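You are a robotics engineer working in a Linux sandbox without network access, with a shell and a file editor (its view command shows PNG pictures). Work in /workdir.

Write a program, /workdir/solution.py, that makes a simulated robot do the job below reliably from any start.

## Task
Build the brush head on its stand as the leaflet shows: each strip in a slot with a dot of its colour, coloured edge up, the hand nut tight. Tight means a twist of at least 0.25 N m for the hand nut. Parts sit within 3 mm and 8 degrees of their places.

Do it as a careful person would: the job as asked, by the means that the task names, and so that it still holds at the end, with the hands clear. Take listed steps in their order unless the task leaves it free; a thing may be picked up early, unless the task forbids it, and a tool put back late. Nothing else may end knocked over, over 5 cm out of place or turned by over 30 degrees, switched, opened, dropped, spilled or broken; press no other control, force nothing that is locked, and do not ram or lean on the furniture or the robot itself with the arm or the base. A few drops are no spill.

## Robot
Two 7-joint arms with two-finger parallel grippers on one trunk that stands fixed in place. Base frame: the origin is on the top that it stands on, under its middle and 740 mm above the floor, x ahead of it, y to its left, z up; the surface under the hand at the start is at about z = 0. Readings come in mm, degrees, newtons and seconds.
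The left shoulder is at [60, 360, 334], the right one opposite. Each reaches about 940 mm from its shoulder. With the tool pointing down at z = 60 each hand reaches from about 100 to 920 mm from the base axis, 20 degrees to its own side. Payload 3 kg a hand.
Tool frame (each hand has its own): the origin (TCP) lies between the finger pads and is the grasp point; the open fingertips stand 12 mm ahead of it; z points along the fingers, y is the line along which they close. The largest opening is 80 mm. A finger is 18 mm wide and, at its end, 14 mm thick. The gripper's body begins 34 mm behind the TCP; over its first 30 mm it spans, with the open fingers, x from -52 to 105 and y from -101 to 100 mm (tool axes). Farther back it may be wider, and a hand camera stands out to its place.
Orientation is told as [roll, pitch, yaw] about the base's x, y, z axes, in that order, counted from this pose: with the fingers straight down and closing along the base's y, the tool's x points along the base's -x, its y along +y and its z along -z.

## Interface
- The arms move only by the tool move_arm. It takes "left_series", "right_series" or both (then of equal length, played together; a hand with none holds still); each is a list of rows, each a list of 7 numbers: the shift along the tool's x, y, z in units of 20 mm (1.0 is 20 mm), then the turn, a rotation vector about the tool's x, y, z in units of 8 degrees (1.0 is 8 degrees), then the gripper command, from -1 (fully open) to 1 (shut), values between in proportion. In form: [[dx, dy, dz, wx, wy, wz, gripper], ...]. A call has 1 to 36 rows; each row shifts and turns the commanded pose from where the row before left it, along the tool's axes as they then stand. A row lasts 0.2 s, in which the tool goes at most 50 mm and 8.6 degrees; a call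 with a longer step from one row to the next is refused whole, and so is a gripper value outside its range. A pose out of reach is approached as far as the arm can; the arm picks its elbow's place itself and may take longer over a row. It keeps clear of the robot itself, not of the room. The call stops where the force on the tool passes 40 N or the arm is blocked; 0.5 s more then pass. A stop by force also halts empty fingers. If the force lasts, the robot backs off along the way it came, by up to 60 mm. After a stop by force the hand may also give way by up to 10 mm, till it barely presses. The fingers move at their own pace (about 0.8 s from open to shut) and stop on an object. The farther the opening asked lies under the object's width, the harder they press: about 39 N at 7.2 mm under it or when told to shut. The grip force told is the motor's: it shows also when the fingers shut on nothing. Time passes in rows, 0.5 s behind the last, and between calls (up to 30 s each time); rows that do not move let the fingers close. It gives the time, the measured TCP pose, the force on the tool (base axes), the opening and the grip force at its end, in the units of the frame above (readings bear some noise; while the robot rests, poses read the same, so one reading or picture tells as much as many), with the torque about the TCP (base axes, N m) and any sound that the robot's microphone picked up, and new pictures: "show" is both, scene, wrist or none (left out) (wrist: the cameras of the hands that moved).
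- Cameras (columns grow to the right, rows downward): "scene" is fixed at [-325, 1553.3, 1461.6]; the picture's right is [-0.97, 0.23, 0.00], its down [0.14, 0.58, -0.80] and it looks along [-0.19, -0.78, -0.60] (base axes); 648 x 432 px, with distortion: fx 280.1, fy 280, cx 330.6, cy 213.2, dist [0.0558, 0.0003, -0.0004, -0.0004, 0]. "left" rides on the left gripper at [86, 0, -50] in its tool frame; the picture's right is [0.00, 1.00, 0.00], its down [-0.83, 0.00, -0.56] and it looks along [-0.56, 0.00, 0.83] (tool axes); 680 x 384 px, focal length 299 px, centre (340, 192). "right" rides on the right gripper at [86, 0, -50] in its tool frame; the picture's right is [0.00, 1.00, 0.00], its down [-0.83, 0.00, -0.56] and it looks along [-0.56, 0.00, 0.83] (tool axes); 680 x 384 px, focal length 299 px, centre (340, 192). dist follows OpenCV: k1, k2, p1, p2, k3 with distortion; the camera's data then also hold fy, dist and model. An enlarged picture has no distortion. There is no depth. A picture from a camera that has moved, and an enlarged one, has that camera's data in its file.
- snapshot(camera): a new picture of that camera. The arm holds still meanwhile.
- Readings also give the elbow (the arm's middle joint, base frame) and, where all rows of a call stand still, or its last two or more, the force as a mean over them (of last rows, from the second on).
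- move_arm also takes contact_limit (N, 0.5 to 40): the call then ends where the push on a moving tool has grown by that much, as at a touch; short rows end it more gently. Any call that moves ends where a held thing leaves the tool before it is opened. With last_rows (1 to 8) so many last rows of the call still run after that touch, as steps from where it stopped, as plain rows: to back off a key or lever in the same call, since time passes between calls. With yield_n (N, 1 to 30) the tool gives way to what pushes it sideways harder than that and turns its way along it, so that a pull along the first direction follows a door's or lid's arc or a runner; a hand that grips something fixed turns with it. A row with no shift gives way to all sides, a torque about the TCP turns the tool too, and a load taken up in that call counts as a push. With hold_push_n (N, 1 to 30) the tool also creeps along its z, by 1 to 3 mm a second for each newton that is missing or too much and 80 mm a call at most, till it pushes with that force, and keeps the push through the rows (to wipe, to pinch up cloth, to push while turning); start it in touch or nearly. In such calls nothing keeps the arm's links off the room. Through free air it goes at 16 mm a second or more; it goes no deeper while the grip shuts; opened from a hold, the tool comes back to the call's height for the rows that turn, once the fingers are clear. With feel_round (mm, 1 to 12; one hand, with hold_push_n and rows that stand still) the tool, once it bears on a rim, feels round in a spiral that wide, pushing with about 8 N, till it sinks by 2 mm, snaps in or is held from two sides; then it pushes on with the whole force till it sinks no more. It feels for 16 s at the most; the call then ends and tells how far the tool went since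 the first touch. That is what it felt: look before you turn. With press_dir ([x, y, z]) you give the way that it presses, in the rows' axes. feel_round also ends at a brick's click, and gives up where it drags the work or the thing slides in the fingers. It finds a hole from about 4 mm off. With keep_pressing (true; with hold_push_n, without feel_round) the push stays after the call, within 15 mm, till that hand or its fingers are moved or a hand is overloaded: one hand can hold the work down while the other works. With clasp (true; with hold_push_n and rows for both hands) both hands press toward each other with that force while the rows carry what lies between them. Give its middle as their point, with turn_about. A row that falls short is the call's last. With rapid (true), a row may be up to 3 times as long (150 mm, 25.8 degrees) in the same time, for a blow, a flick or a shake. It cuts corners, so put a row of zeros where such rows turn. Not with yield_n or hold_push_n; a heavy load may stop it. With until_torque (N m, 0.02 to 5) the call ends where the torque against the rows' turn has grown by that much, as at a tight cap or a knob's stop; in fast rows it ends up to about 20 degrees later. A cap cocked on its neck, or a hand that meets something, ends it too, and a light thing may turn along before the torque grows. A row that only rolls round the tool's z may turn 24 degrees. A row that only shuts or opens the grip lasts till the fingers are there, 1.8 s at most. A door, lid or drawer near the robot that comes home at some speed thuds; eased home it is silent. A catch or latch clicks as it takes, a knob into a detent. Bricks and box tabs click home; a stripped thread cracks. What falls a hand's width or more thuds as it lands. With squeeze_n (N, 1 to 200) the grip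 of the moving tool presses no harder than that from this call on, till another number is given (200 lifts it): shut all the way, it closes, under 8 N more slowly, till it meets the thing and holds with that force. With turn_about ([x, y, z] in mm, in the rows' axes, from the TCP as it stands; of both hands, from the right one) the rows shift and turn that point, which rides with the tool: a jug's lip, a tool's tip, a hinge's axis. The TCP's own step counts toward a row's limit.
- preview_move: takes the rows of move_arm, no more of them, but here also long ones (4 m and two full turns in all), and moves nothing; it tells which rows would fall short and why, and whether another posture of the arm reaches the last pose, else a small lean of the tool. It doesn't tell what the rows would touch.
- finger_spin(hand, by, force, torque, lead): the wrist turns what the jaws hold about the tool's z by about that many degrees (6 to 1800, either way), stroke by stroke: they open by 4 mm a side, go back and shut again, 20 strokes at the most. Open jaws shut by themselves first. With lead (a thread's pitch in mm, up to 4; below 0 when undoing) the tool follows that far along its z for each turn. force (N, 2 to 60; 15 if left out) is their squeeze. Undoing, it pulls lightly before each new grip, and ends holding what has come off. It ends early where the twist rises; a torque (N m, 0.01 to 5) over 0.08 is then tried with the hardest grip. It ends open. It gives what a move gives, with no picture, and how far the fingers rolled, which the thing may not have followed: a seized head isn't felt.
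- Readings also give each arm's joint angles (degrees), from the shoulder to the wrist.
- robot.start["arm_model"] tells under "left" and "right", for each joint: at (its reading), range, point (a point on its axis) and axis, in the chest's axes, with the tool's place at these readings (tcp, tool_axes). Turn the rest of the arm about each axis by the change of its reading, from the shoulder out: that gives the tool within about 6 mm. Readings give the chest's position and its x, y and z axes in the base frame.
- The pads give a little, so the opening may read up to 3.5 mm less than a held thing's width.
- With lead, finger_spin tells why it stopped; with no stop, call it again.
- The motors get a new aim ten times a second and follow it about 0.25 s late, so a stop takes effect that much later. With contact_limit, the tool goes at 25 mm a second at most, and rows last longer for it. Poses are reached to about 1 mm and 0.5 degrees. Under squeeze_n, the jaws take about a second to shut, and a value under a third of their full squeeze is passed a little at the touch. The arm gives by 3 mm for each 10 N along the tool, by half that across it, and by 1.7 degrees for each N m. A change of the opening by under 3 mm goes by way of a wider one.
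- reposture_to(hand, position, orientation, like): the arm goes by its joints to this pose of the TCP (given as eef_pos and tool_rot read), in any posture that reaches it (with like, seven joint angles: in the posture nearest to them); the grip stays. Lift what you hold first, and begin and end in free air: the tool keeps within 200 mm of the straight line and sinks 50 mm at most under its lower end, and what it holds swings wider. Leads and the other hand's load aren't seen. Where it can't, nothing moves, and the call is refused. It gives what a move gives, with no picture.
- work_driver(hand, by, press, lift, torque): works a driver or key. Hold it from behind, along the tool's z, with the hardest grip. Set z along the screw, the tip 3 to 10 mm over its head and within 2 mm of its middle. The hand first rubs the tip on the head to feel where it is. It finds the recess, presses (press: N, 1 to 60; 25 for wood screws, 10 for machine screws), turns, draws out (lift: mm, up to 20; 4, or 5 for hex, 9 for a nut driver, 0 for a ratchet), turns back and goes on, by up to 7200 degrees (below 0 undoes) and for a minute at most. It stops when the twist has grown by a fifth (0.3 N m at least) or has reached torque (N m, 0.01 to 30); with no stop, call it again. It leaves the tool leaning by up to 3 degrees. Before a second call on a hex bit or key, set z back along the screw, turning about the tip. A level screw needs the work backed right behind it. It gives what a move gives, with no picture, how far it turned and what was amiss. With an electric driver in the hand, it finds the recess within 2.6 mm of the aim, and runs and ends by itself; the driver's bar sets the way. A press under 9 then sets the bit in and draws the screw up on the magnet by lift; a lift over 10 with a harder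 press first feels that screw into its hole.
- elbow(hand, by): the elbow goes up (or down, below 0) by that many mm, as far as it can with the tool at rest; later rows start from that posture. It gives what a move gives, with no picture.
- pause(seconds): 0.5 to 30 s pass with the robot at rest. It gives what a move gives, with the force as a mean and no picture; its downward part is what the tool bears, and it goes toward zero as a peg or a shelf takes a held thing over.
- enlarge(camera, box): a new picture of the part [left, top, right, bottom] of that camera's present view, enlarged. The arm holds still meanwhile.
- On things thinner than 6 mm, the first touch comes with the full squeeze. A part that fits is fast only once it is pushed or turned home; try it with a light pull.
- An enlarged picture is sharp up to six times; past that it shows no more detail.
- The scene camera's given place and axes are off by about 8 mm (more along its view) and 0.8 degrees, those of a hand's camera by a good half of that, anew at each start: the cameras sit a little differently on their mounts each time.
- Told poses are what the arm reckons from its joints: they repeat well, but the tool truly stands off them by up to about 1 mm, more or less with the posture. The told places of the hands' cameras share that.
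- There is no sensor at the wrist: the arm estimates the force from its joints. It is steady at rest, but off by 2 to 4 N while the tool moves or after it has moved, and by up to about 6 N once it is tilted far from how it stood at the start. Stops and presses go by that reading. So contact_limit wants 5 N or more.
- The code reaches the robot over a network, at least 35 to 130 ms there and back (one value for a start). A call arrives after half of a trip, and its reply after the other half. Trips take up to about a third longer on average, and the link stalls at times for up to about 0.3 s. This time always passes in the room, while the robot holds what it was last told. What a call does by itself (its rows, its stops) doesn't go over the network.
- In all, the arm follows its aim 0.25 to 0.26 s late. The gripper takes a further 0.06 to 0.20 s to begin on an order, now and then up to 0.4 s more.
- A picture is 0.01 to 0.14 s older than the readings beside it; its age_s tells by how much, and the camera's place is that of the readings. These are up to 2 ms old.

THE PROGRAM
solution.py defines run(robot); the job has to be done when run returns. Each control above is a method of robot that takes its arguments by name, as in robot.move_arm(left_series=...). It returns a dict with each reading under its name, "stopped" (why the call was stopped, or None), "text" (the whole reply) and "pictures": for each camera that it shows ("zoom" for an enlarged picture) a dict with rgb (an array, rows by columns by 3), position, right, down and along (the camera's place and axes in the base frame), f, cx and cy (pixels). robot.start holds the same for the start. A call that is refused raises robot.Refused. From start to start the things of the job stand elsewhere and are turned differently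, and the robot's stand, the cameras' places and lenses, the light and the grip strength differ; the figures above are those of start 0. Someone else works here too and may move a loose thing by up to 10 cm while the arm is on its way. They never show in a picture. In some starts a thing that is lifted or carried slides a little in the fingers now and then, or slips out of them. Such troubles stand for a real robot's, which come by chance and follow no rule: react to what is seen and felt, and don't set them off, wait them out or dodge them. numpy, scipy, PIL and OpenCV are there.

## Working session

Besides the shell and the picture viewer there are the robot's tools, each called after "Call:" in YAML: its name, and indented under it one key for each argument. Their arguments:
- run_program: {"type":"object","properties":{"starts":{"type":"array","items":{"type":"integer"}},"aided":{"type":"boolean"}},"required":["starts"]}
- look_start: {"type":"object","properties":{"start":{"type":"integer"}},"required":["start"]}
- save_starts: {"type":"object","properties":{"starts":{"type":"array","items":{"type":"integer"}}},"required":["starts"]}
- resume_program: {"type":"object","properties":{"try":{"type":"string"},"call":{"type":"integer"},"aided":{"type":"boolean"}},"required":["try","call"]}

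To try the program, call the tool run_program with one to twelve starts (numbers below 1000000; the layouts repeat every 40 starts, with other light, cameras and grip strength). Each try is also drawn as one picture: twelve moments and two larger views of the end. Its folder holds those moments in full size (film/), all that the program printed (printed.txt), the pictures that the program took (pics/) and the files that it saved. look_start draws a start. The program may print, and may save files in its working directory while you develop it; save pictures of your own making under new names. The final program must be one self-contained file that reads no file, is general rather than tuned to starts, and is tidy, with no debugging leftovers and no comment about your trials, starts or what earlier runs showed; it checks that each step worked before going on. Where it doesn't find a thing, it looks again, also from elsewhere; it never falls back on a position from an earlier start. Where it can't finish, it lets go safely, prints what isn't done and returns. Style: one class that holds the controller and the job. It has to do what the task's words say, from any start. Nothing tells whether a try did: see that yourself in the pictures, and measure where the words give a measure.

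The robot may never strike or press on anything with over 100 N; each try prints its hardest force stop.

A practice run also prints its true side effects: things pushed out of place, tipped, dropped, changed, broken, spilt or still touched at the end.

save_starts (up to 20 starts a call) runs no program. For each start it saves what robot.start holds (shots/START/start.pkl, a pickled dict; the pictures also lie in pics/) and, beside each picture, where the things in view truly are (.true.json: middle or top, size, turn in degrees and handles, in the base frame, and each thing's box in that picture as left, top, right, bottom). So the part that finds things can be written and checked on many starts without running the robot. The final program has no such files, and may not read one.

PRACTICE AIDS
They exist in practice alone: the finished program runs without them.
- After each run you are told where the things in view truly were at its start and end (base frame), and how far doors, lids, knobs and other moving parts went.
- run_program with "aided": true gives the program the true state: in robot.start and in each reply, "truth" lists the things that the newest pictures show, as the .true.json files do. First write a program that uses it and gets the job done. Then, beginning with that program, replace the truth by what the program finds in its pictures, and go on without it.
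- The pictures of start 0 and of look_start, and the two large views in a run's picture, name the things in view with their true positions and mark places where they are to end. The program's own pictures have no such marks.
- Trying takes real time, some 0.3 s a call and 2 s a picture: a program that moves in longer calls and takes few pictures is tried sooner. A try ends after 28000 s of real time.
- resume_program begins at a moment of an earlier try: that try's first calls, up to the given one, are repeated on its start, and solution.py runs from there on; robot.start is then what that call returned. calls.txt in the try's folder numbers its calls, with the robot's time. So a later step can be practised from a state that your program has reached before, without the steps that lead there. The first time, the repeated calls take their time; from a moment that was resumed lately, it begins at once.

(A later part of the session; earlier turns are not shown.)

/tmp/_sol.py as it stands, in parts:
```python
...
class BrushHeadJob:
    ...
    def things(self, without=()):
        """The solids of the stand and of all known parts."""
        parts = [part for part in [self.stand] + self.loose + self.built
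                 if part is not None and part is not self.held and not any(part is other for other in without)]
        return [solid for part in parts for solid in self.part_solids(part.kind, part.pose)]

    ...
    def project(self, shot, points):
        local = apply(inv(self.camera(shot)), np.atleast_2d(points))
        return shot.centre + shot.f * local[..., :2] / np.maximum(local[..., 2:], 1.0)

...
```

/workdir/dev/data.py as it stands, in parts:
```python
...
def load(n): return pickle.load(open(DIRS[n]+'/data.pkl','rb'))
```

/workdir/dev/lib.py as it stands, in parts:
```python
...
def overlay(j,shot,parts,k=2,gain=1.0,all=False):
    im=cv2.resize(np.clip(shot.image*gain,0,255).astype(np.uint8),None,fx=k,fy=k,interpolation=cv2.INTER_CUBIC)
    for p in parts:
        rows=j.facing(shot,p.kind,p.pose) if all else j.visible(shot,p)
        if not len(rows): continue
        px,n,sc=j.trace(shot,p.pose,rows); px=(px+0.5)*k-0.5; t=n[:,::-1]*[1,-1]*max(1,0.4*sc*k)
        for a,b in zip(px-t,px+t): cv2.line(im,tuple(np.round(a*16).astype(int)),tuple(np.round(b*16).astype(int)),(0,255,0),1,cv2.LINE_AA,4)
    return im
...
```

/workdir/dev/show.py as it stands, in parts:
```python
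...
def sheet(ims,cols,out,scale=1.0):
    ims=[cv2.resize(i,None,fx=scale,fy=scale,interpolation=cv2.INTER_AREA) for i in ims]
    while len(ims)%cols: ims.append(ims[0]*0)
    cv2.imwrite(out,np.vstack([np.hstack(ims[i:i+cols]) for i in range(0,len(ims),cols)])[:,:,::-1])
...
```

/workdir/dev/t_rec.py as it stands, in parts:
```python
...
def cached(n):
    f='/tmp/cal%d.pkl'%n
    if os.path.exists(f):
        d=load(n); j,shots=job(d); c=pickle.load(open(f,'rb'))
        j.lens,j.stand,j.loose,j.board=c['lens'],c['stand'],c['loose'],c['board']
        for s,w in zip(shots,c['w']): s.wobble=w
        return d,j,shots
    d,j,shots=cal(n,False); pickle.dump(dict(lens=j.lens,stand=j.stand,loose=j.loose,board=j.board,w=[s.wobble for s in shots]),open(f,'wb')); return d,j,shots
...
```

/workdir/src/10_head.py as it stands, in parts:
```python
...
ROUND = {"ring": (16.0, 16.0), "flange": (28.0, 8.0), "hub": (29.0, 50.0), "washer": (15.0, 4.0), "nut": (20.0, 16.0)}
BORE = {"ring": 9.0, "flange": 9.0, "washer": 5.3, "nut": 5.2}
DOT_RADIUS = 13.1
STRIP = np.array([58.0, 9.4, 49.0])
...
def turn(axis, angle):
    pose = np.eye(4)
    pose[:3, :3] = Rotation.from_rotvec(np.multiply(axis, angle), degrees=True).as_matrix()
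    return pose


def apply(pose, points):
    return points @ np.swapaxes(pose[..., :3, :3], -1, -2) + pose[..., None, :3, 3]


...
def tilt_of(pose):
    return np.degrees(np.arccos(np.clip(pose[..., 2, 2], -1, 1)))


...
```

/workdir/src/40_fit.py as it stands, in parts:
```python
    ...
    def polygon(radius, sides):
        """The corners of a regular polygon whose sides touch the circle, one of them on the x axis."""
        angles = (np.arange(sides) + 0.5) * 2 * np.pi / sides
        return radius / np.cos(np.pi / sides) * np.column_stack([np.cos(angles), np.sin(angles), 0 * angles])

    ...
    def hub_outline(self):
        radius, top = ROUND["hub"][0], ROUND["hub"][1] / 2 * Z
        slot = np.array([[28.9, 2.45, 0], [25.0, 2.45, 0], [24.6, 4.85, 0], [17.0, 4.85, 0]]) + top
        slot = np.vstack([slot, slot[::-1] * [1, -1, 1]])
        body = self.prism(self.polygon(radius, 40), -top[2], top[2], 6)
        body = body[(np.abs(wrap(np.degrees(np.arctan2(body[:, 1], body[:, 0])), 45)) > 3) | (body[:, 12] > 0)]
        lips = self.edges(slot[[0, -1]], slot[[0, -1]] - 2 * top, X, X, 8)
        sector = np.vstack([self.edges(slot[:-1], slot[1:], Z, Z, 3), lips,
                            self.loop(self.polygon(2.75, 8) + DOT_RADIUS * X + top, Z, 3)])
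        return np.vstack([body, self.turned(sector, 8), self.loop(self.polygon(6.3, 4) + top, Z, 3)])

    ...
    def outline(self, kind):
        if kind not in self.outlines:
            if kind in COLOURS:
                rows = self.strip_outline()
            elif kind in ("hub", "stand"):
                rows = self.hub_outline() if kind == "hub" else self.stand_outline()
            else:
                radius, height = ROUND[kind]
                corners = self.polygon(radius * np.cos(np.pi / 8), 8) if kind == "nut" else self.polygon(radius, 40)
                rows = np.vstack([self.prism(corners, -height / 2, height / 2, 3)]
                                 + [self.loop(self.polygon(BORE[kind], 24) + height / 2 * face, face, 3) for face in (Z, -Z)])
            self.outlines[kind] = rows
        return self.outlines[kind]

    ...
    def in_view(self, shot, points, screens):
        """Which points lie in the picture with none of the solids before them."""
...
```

```bash
cd /workdir; python3 - <<'EOF'
p='/workdir/src/40_fit.py'; s=open(p).read()
s=s.replace("""                radius, height = ROUND[kind]
                corners = self.polygon(radius * np.cos""","""                radius, height = ROUND[kind][0] - CHAMFER[kind], ROUND[kind][1] - 2 * CHAMFER[kind]
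                corners = self.polygon(radius * np.cos""")
s=s.replace("[[28.9, 2.45, 0], [25.0, 2.45, 0], [24.6, 4.85, 0], [17.0, 4.85, 0]]","[[28.9, 2.42, 0], [25.1, 2.42, 0], [24.7, 4.9, 0], [17.07, 4.9, 0]]")
open(p,'w').write(s)
p='/workdir/src/10_head.py'; s=open(p).read()
s=s.replace('''BORE = {"ring": 9.0, "flange": 9.0, "washer": 5.3, "nut": 5.2}
DOT_RADIUS = 13.1''','''BORE = {"ring": 9.15, "flange": 9.1, "washer": 5.45, "nut": 5.4}
CHAMFER = {"ring": 0.17, "flange": 0.26, "washer": 0.3, "nut": 0.1}
DOT_RADIUS = 13.17''')
open(p,'w').write(s)
EOF
cd dev; python3 t_rec.py; cat > t_col.py <<'EOF'
from t_rec import *
P=pickle.load(open('/tmp/parts.pkl','rb')); from collections import defaultdict
C=defaultdict(list)
def lc(im): 
    l=np.log(im+6); return np.stack([l[...,0]-l[...,1],l[...,2]-l[...,1],l.mean(-1)],-1)
for n in sorted(DIRS):
    d,j,shots=cached(n); parts=[p for (m,i),p in P.items() if m==n and p.share>0.8]
    for s in shots:
        if not isinstance(s.tag,str) or s.tag=='standzoom': continue
        L=lc(s.image); a=L[::4,::4].reshape(-1,3); w=np.median(a[np.hypot(a[:,0]-0.17,a[:,1]+0.37)<0.2],0); C['wood'].append(w)
        def add(k,pts):
            ok=j.in_view(s,pts,j.things())
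            px=np.round(j.project(s,pts[ok])).astype(int)
            if len(px)>=2: C[k].append(np.median(L[px[:,1],px[:,0]],0)-w)
        for p in parts:
            pose=p.pose if p.pose[2,2]>0 else p.pose@turn(X,180); R,h=ROUND[p.kind]
            if p.kind=='hub':
                dots=apply(pose,j.polygon(DOT_RADIUS*np.cos(np.pi/8),8)@turn(Z,22.5)[:3,:3].T+25*Z)
                px=np.round(j.project(s,dots)).astype(int).clip(0,[679,383]); u=L[px[:,1],px[:,0],0]
                k=0 if u[::2].mean()>u[1::2].mean() else 1
                add('reddot',dots[k::2]); add('bluedot',dots[1-k::2]); add('hub',apply(pose,j.polygon(23,8)+25*Z))
            elif tilt_of(pose)<45: add(p.kind,apply(pose,j.polygon((R+BORE[p.kind])/2,8)+h/2*Z))
        for p in j.loose: add(p.kind,apply(p.pose,np.array([[x,0,24.5] for x in (-10,0,10,20)])))
        add('stand',apply(j.stand.pose,j.polygon(45,8)+18*Z))
for k,v in C.items():
    v=np.array(v); print('%-8s %4d'%(k,len(v)),*[np.percentile(v[:,i],[0,2,10,50,90,98,100]) for i in range(3)])
EOF
python3 t_col.py
```

```text
0 l washer 0.1s [-0.31  0.95 -6.32] tilt 5.3/0 share 0.71 seen 69
0 r nut 0.1s [ 1.14 -1.93 -3.06] tilt 3.6/0 share 1.00 seen 69
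2 l ring 0.1s [ 0.61 -0.18  3.59] tilt 1.5/0 share 0.95 seen 83
2 l washer 0.1s [ -1.14   1.7  -11.58] tilt 8.9/0 share 0.75 seen 64
2 r nut 0.1s [-2.63 -0.36 -5.08] tilt 3.8/0 share 0.97 seen 89
2 r ring 0.1s [ 1.09 -0.31  4.96] tilt 3.9/0 share 0.94 seen 86
4 l washer 0.1s [-0.27  0.07 -3.57] tilt 5.2/0 share 0.93 seen 70
5 l flange 0.1s [-1.84 -1.09  5.38] tilt 0.2/0 share 1.00 seen 82
5 l washer 0.1s [ -0.67   1.5  -11.16] tilt 9.9/0 share 0.64 seen 64
5 l nut 0.1s [-2.29  1.32 -5.7 ] tilt 4.7/0 share 0.99 seen 74
12 l flange 0.1s [ 2.91 -0.52  5.11] tilt 2.3/0 share 0.86 seen 75
12 l washer 0.1s [-0.19  0.7  -3.14] tilt 5.2/0 share 0.91 seen 68
14 l washer 0.1s [ -0.8    1.53 -11.14] tilt 11.3/0 share 0.61 seen 64
14 r ring 0.1s [ 0.47 -0.29  2.17] tilt 5.1/0 share 0.91 seen 72
16 l washer 0.1s [ -0.45   1.22 -10.1 ] tilt 8.9/0 share 0.86 seen 64
16 l nut 0.1s [-1.35  2.35 -7.19] tilt 4.9/0 share 0.96 seen 74
18 l washer 0.1s [-0.24 -0.13 -0.94] tilt 4.0/0 share 1.00 seen 67
22 l washer 0.1s [-1.07  0.02 -6.11] tilt 3.0/0 share 0.38 seen 64
23 l ring 0.1s [ 0.43 -0.26  2.22] tilt 7.8/0 share 0.91 seen 74
23 l nut 0.1s [-2.16 -2.32 -5.66] tilt 3.3/0 share 0.95 seen 89
23 l washer 0.1s [-0.66 -0.39 -5.87] tilt 1.3/0 share 0.91 seen 67
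23 r ring 0.1s [ 0.25  0.17 -5.03] tilt 3.6/0 share 0.89 seen 86
26 l washer 0.1s [-0.46  1.04 -2.21] tilt 4.0/0 share 0.93 seen 67
26 l nut 0.1s [0.57 0.46 0.34] tilt 41.3/41 share 0.70 seen 109
27 l nut 0.1s [-1.72 -1.08 -5.82] tilt 4.5/0 share 1.00 seen 74
27 l washer 0.1s [ 0.09  0.12 -1.61] tilt 4.3/0 share 1.00 seen 69
28 l washer 0.1s [-1.06  0.78 -8.74] tilt 11.8/0 share 0.75 seen 71
28 r flange 0.1s [1.21 0.1  6.11] tilt 0.9/0 share 0.94 seen 81
35 l washer 0.1s [-1.54  1.72 -9.88] tilt 9.1/0 share 0.74 seen 64
39 l flange 0.1s [3.37 0.42 9.8 ] tilt 0.4/0 share 0.96 seen 82
39 l washer 0.1s [-0.78  0.8  -7.49] tilt 12.9/0 share 0.82 seen 64
39 r nut 0.1s [ 3.28 -0.58 -6.2 ] tilt 5.5/0 share 0.92 seen 74
107 32
wood      210 [0.09 0.09 0.09 0.13 0.17 0.18 0.19] [-0.43 -0.42 -0.41 -0.38 -0.34 -0.31 -0.3 ] [4.57 4.59 4.67 4.8  4.92 5.01 5.07]
ring      311 [-0.12 -0.11 -0.1  -0.08 -0.04 -0.02 -0.  ] [0.02 0.07 0.14 0.21 0.26 0.28 0.29] [-1.97 -1.21 -1.07 -0.68 -0.32 -0.16 -0.07]
nut       133 [-0.12  0.19  0.36  0.44  0.5   0.52  0.53] [-0.64 -0.6  -0.51 -0.3  -0.15 -0.01  0.27] [-0.67 -0.51 -0.35 -0.12  0.11  0.17  0.27]
flange    267 [-0.14 -0.11  0.04  0.12  0.14  0.17  0.19] [-0.77 -0.73 -0.7  -0.61 -0.33 -0.09  0.28] [-0.87 -0.77 -0.66 -0.19  0.33  0.48  0.53]
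red       670 [-0.09  0.41  0.65  0.67  0.69  0.7   0.71] [-0.04  0.07  0.09  0.1   0.12  0.13  0.25] [-0.98 -0.68 -0.59 -0.46 -0.38 -0.29  0.07]
blue      628 [-0.43 -0.41 -0.41 -0.4  -0.38 -0.29 -0.01] [0.12 0.58 0.66 0.67 0.69 0.69 0.7 ] [-0.64 -0.49 -0.36 -0.27 -0.18 -0.11 -0.06]
stand     209 [-0.24 -0.24 -0.23 -0.21 -0.18 -0.17 -0.15] [0.33 0.34 0.35 0.37 0.39 0.4  0.4 ] [-0.76 -0.68 -0.61 -0.48 -0.31 -0.18 -0.14]
reddot     86 [-0.1  -0.07  0.04  0.36  0.61  0.68  0.73] [0.08 0.08 0.11 0.18 0.25 0.31 0.33] [-0.76 -0.71 -0.65 -0.38 -0.09  0.28  0.6 ]
bluedot    85 [-0.43 -0.4  -0.36 -0.25 -0.14 -0.11 -0.08] [0.25 0.29 0.35 0.5  0.63 0.67 0.7 ] [-0.7  -0.68 -0.61 -0.38 -0.04  0.19  0.52]
hub        96 [-0.16 -0.14 -0.13 -0.12 -0.1  -0.09 -0.09] [0.22 0.23 0.24 0.25 0.31 0.37 0.39] [-0.41 -0.26 -0.2  -0.01  0.71  0.79  0.8 ]
washer    108 [-0.16 -0.14 -0.11 -0.1  -0.09 -0.07 -0.06] [0.12 0.17 0.2  0.24 0.29 0.36 0.4 ] [-0.22 -0.21 -0.1   0.29  0.71  0.81  0.89]
```

```bash
cd /workdir/dev; cat > t_v.py <<'EOF'
from t_rec import *
P=pickle.load(open('/tmp/parts.pkl','rb')); ims=[]
for n,k in ((2,'washer'),(14,'washer'),(22,'washer'),(2,'nut'),(16,'nut'),(39,'nut')):
    d,j,shots=cached(n)
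    for (m,i),p in P.items():
        if m==n and p.kind==k:
            s=shots[i]; c=j.project(s,p.pose[:3,3])[0].astype(int)*3; im=overlay(j,s,[p],3); im=cv2.copyMakeBorder(im,250,250,250,250,0); ims.append(im[c[1]:c[1]+500,c[0]:c[0]+500]); break
for f in ('005_start0/nutside','005_start0/washside','010_start0/nut'):
    im=pickle.load(open('/workdir/runs/'+f+'.pkl','rb'))[0]['rgb']; ims.append(cv2.resize(im[:,148:532],(500,500)))
sheet(ims,3,'/workdir/pics/m1.png')
EOF
python3 t_v.py
```

```text
(no output)
```

View /workdir/pics/m1.png

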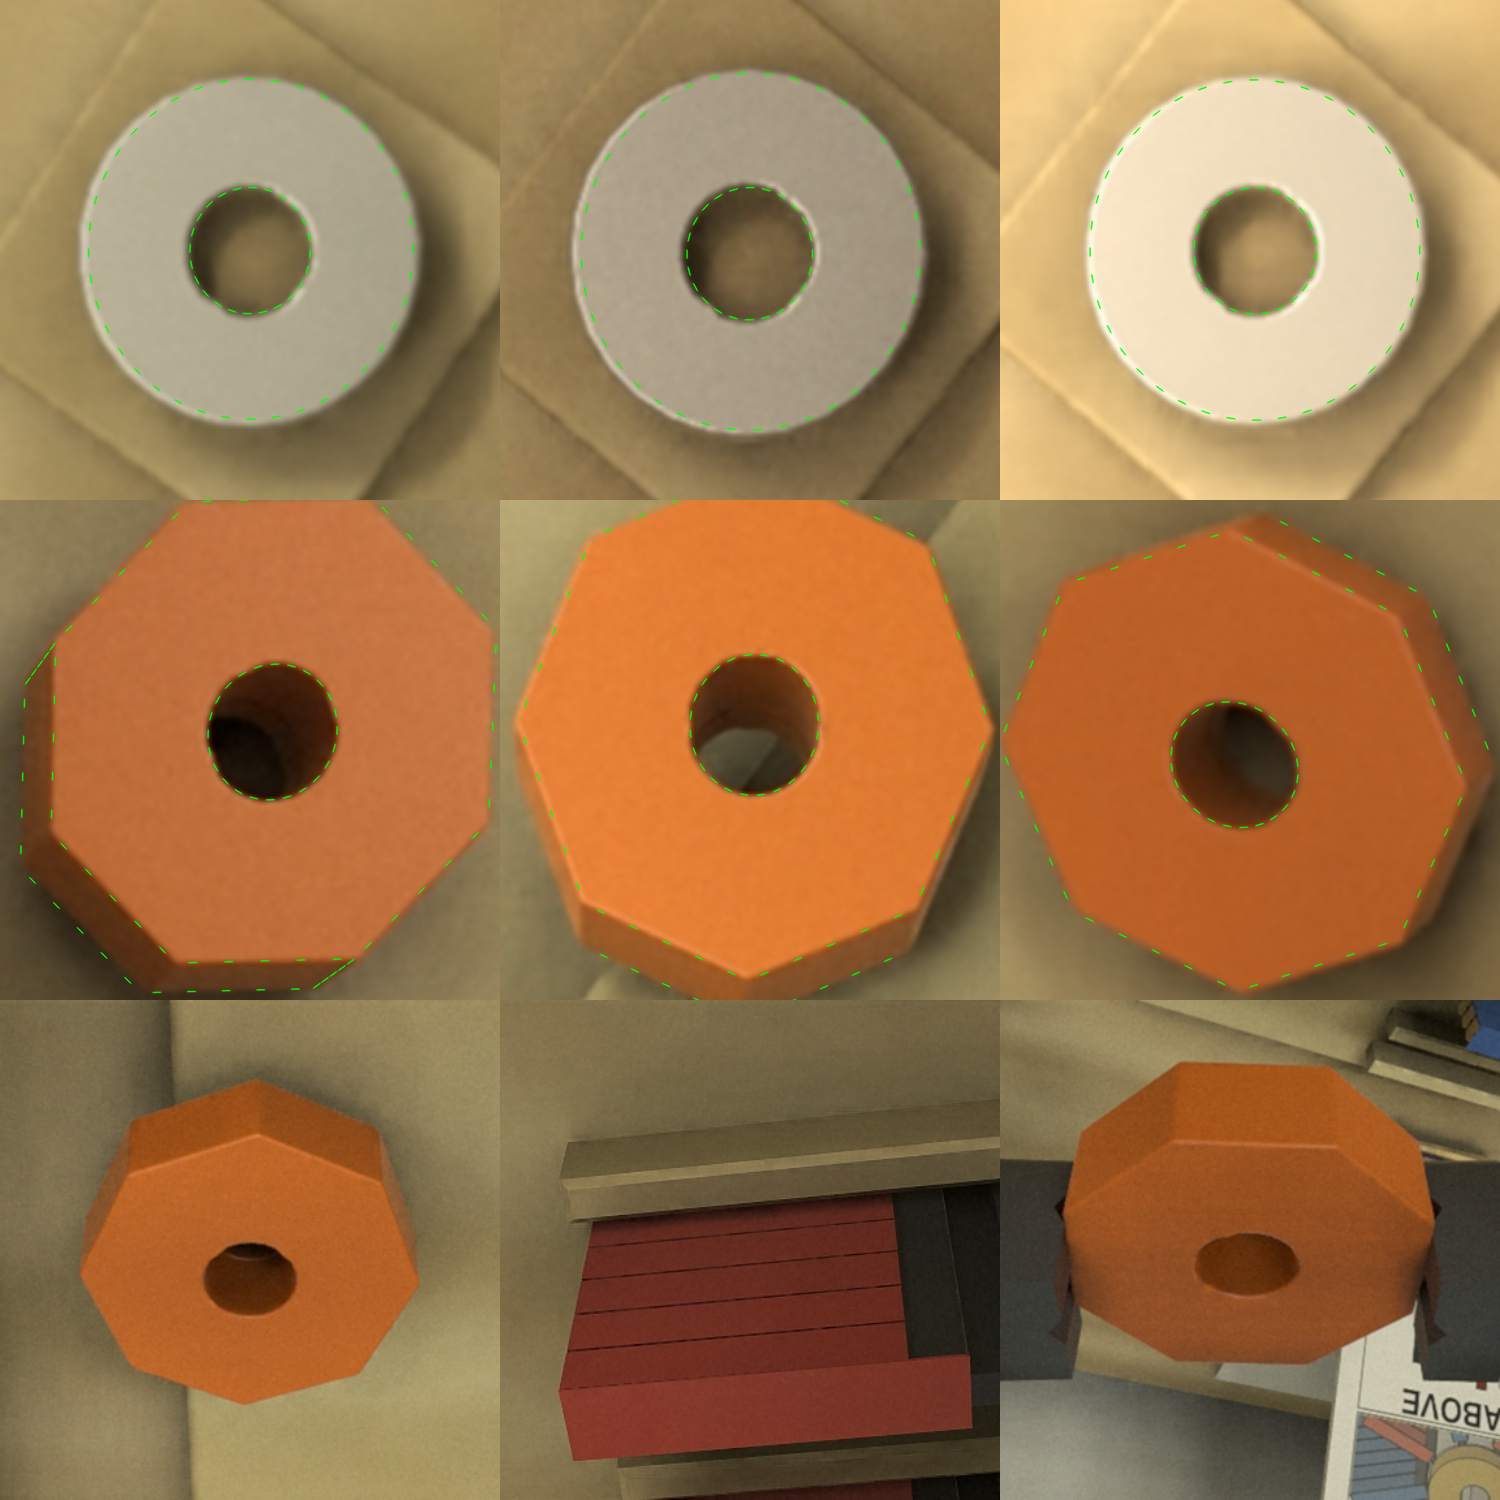

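```bash
cd /workdir/dev; cat > t_v.py <<'EOF'
from t_rec import *
P=pickle.load(open('/tmp/parts.pkl','rb')); ims=[]
for n,k in ((26,'nut'),(14,'nut'),(18,'nut')):
    d,j,shots=cached(n)
    for (m,i),p in P.items():
        if m==n and p.kind==k:
            s=shots[i]; c=j.project(s,p.pose[:3,3])[0].astype(int)*2; im=overlay(j,s,[p],2,1.4); im=cv2.copyMakeBorder(im,250,250,250,250,0); ims.append(im[c[1]:c[1]+500,c[0]:c[0]+500]); break
for f in ('011_start0/nut0','011_start0/nut2','011_start0/nut4'):
    im=pickle.load(open('/workdir/runs/'+f+'.pkl','rb'))[0]['rgb']; ims.append(cv2.resize(im[:,148:532],(500,500)))
sheet(ims,3,'/workdir/pics/m1.png')
EOF
python3 t_v.py
```

```text
(no output)
```

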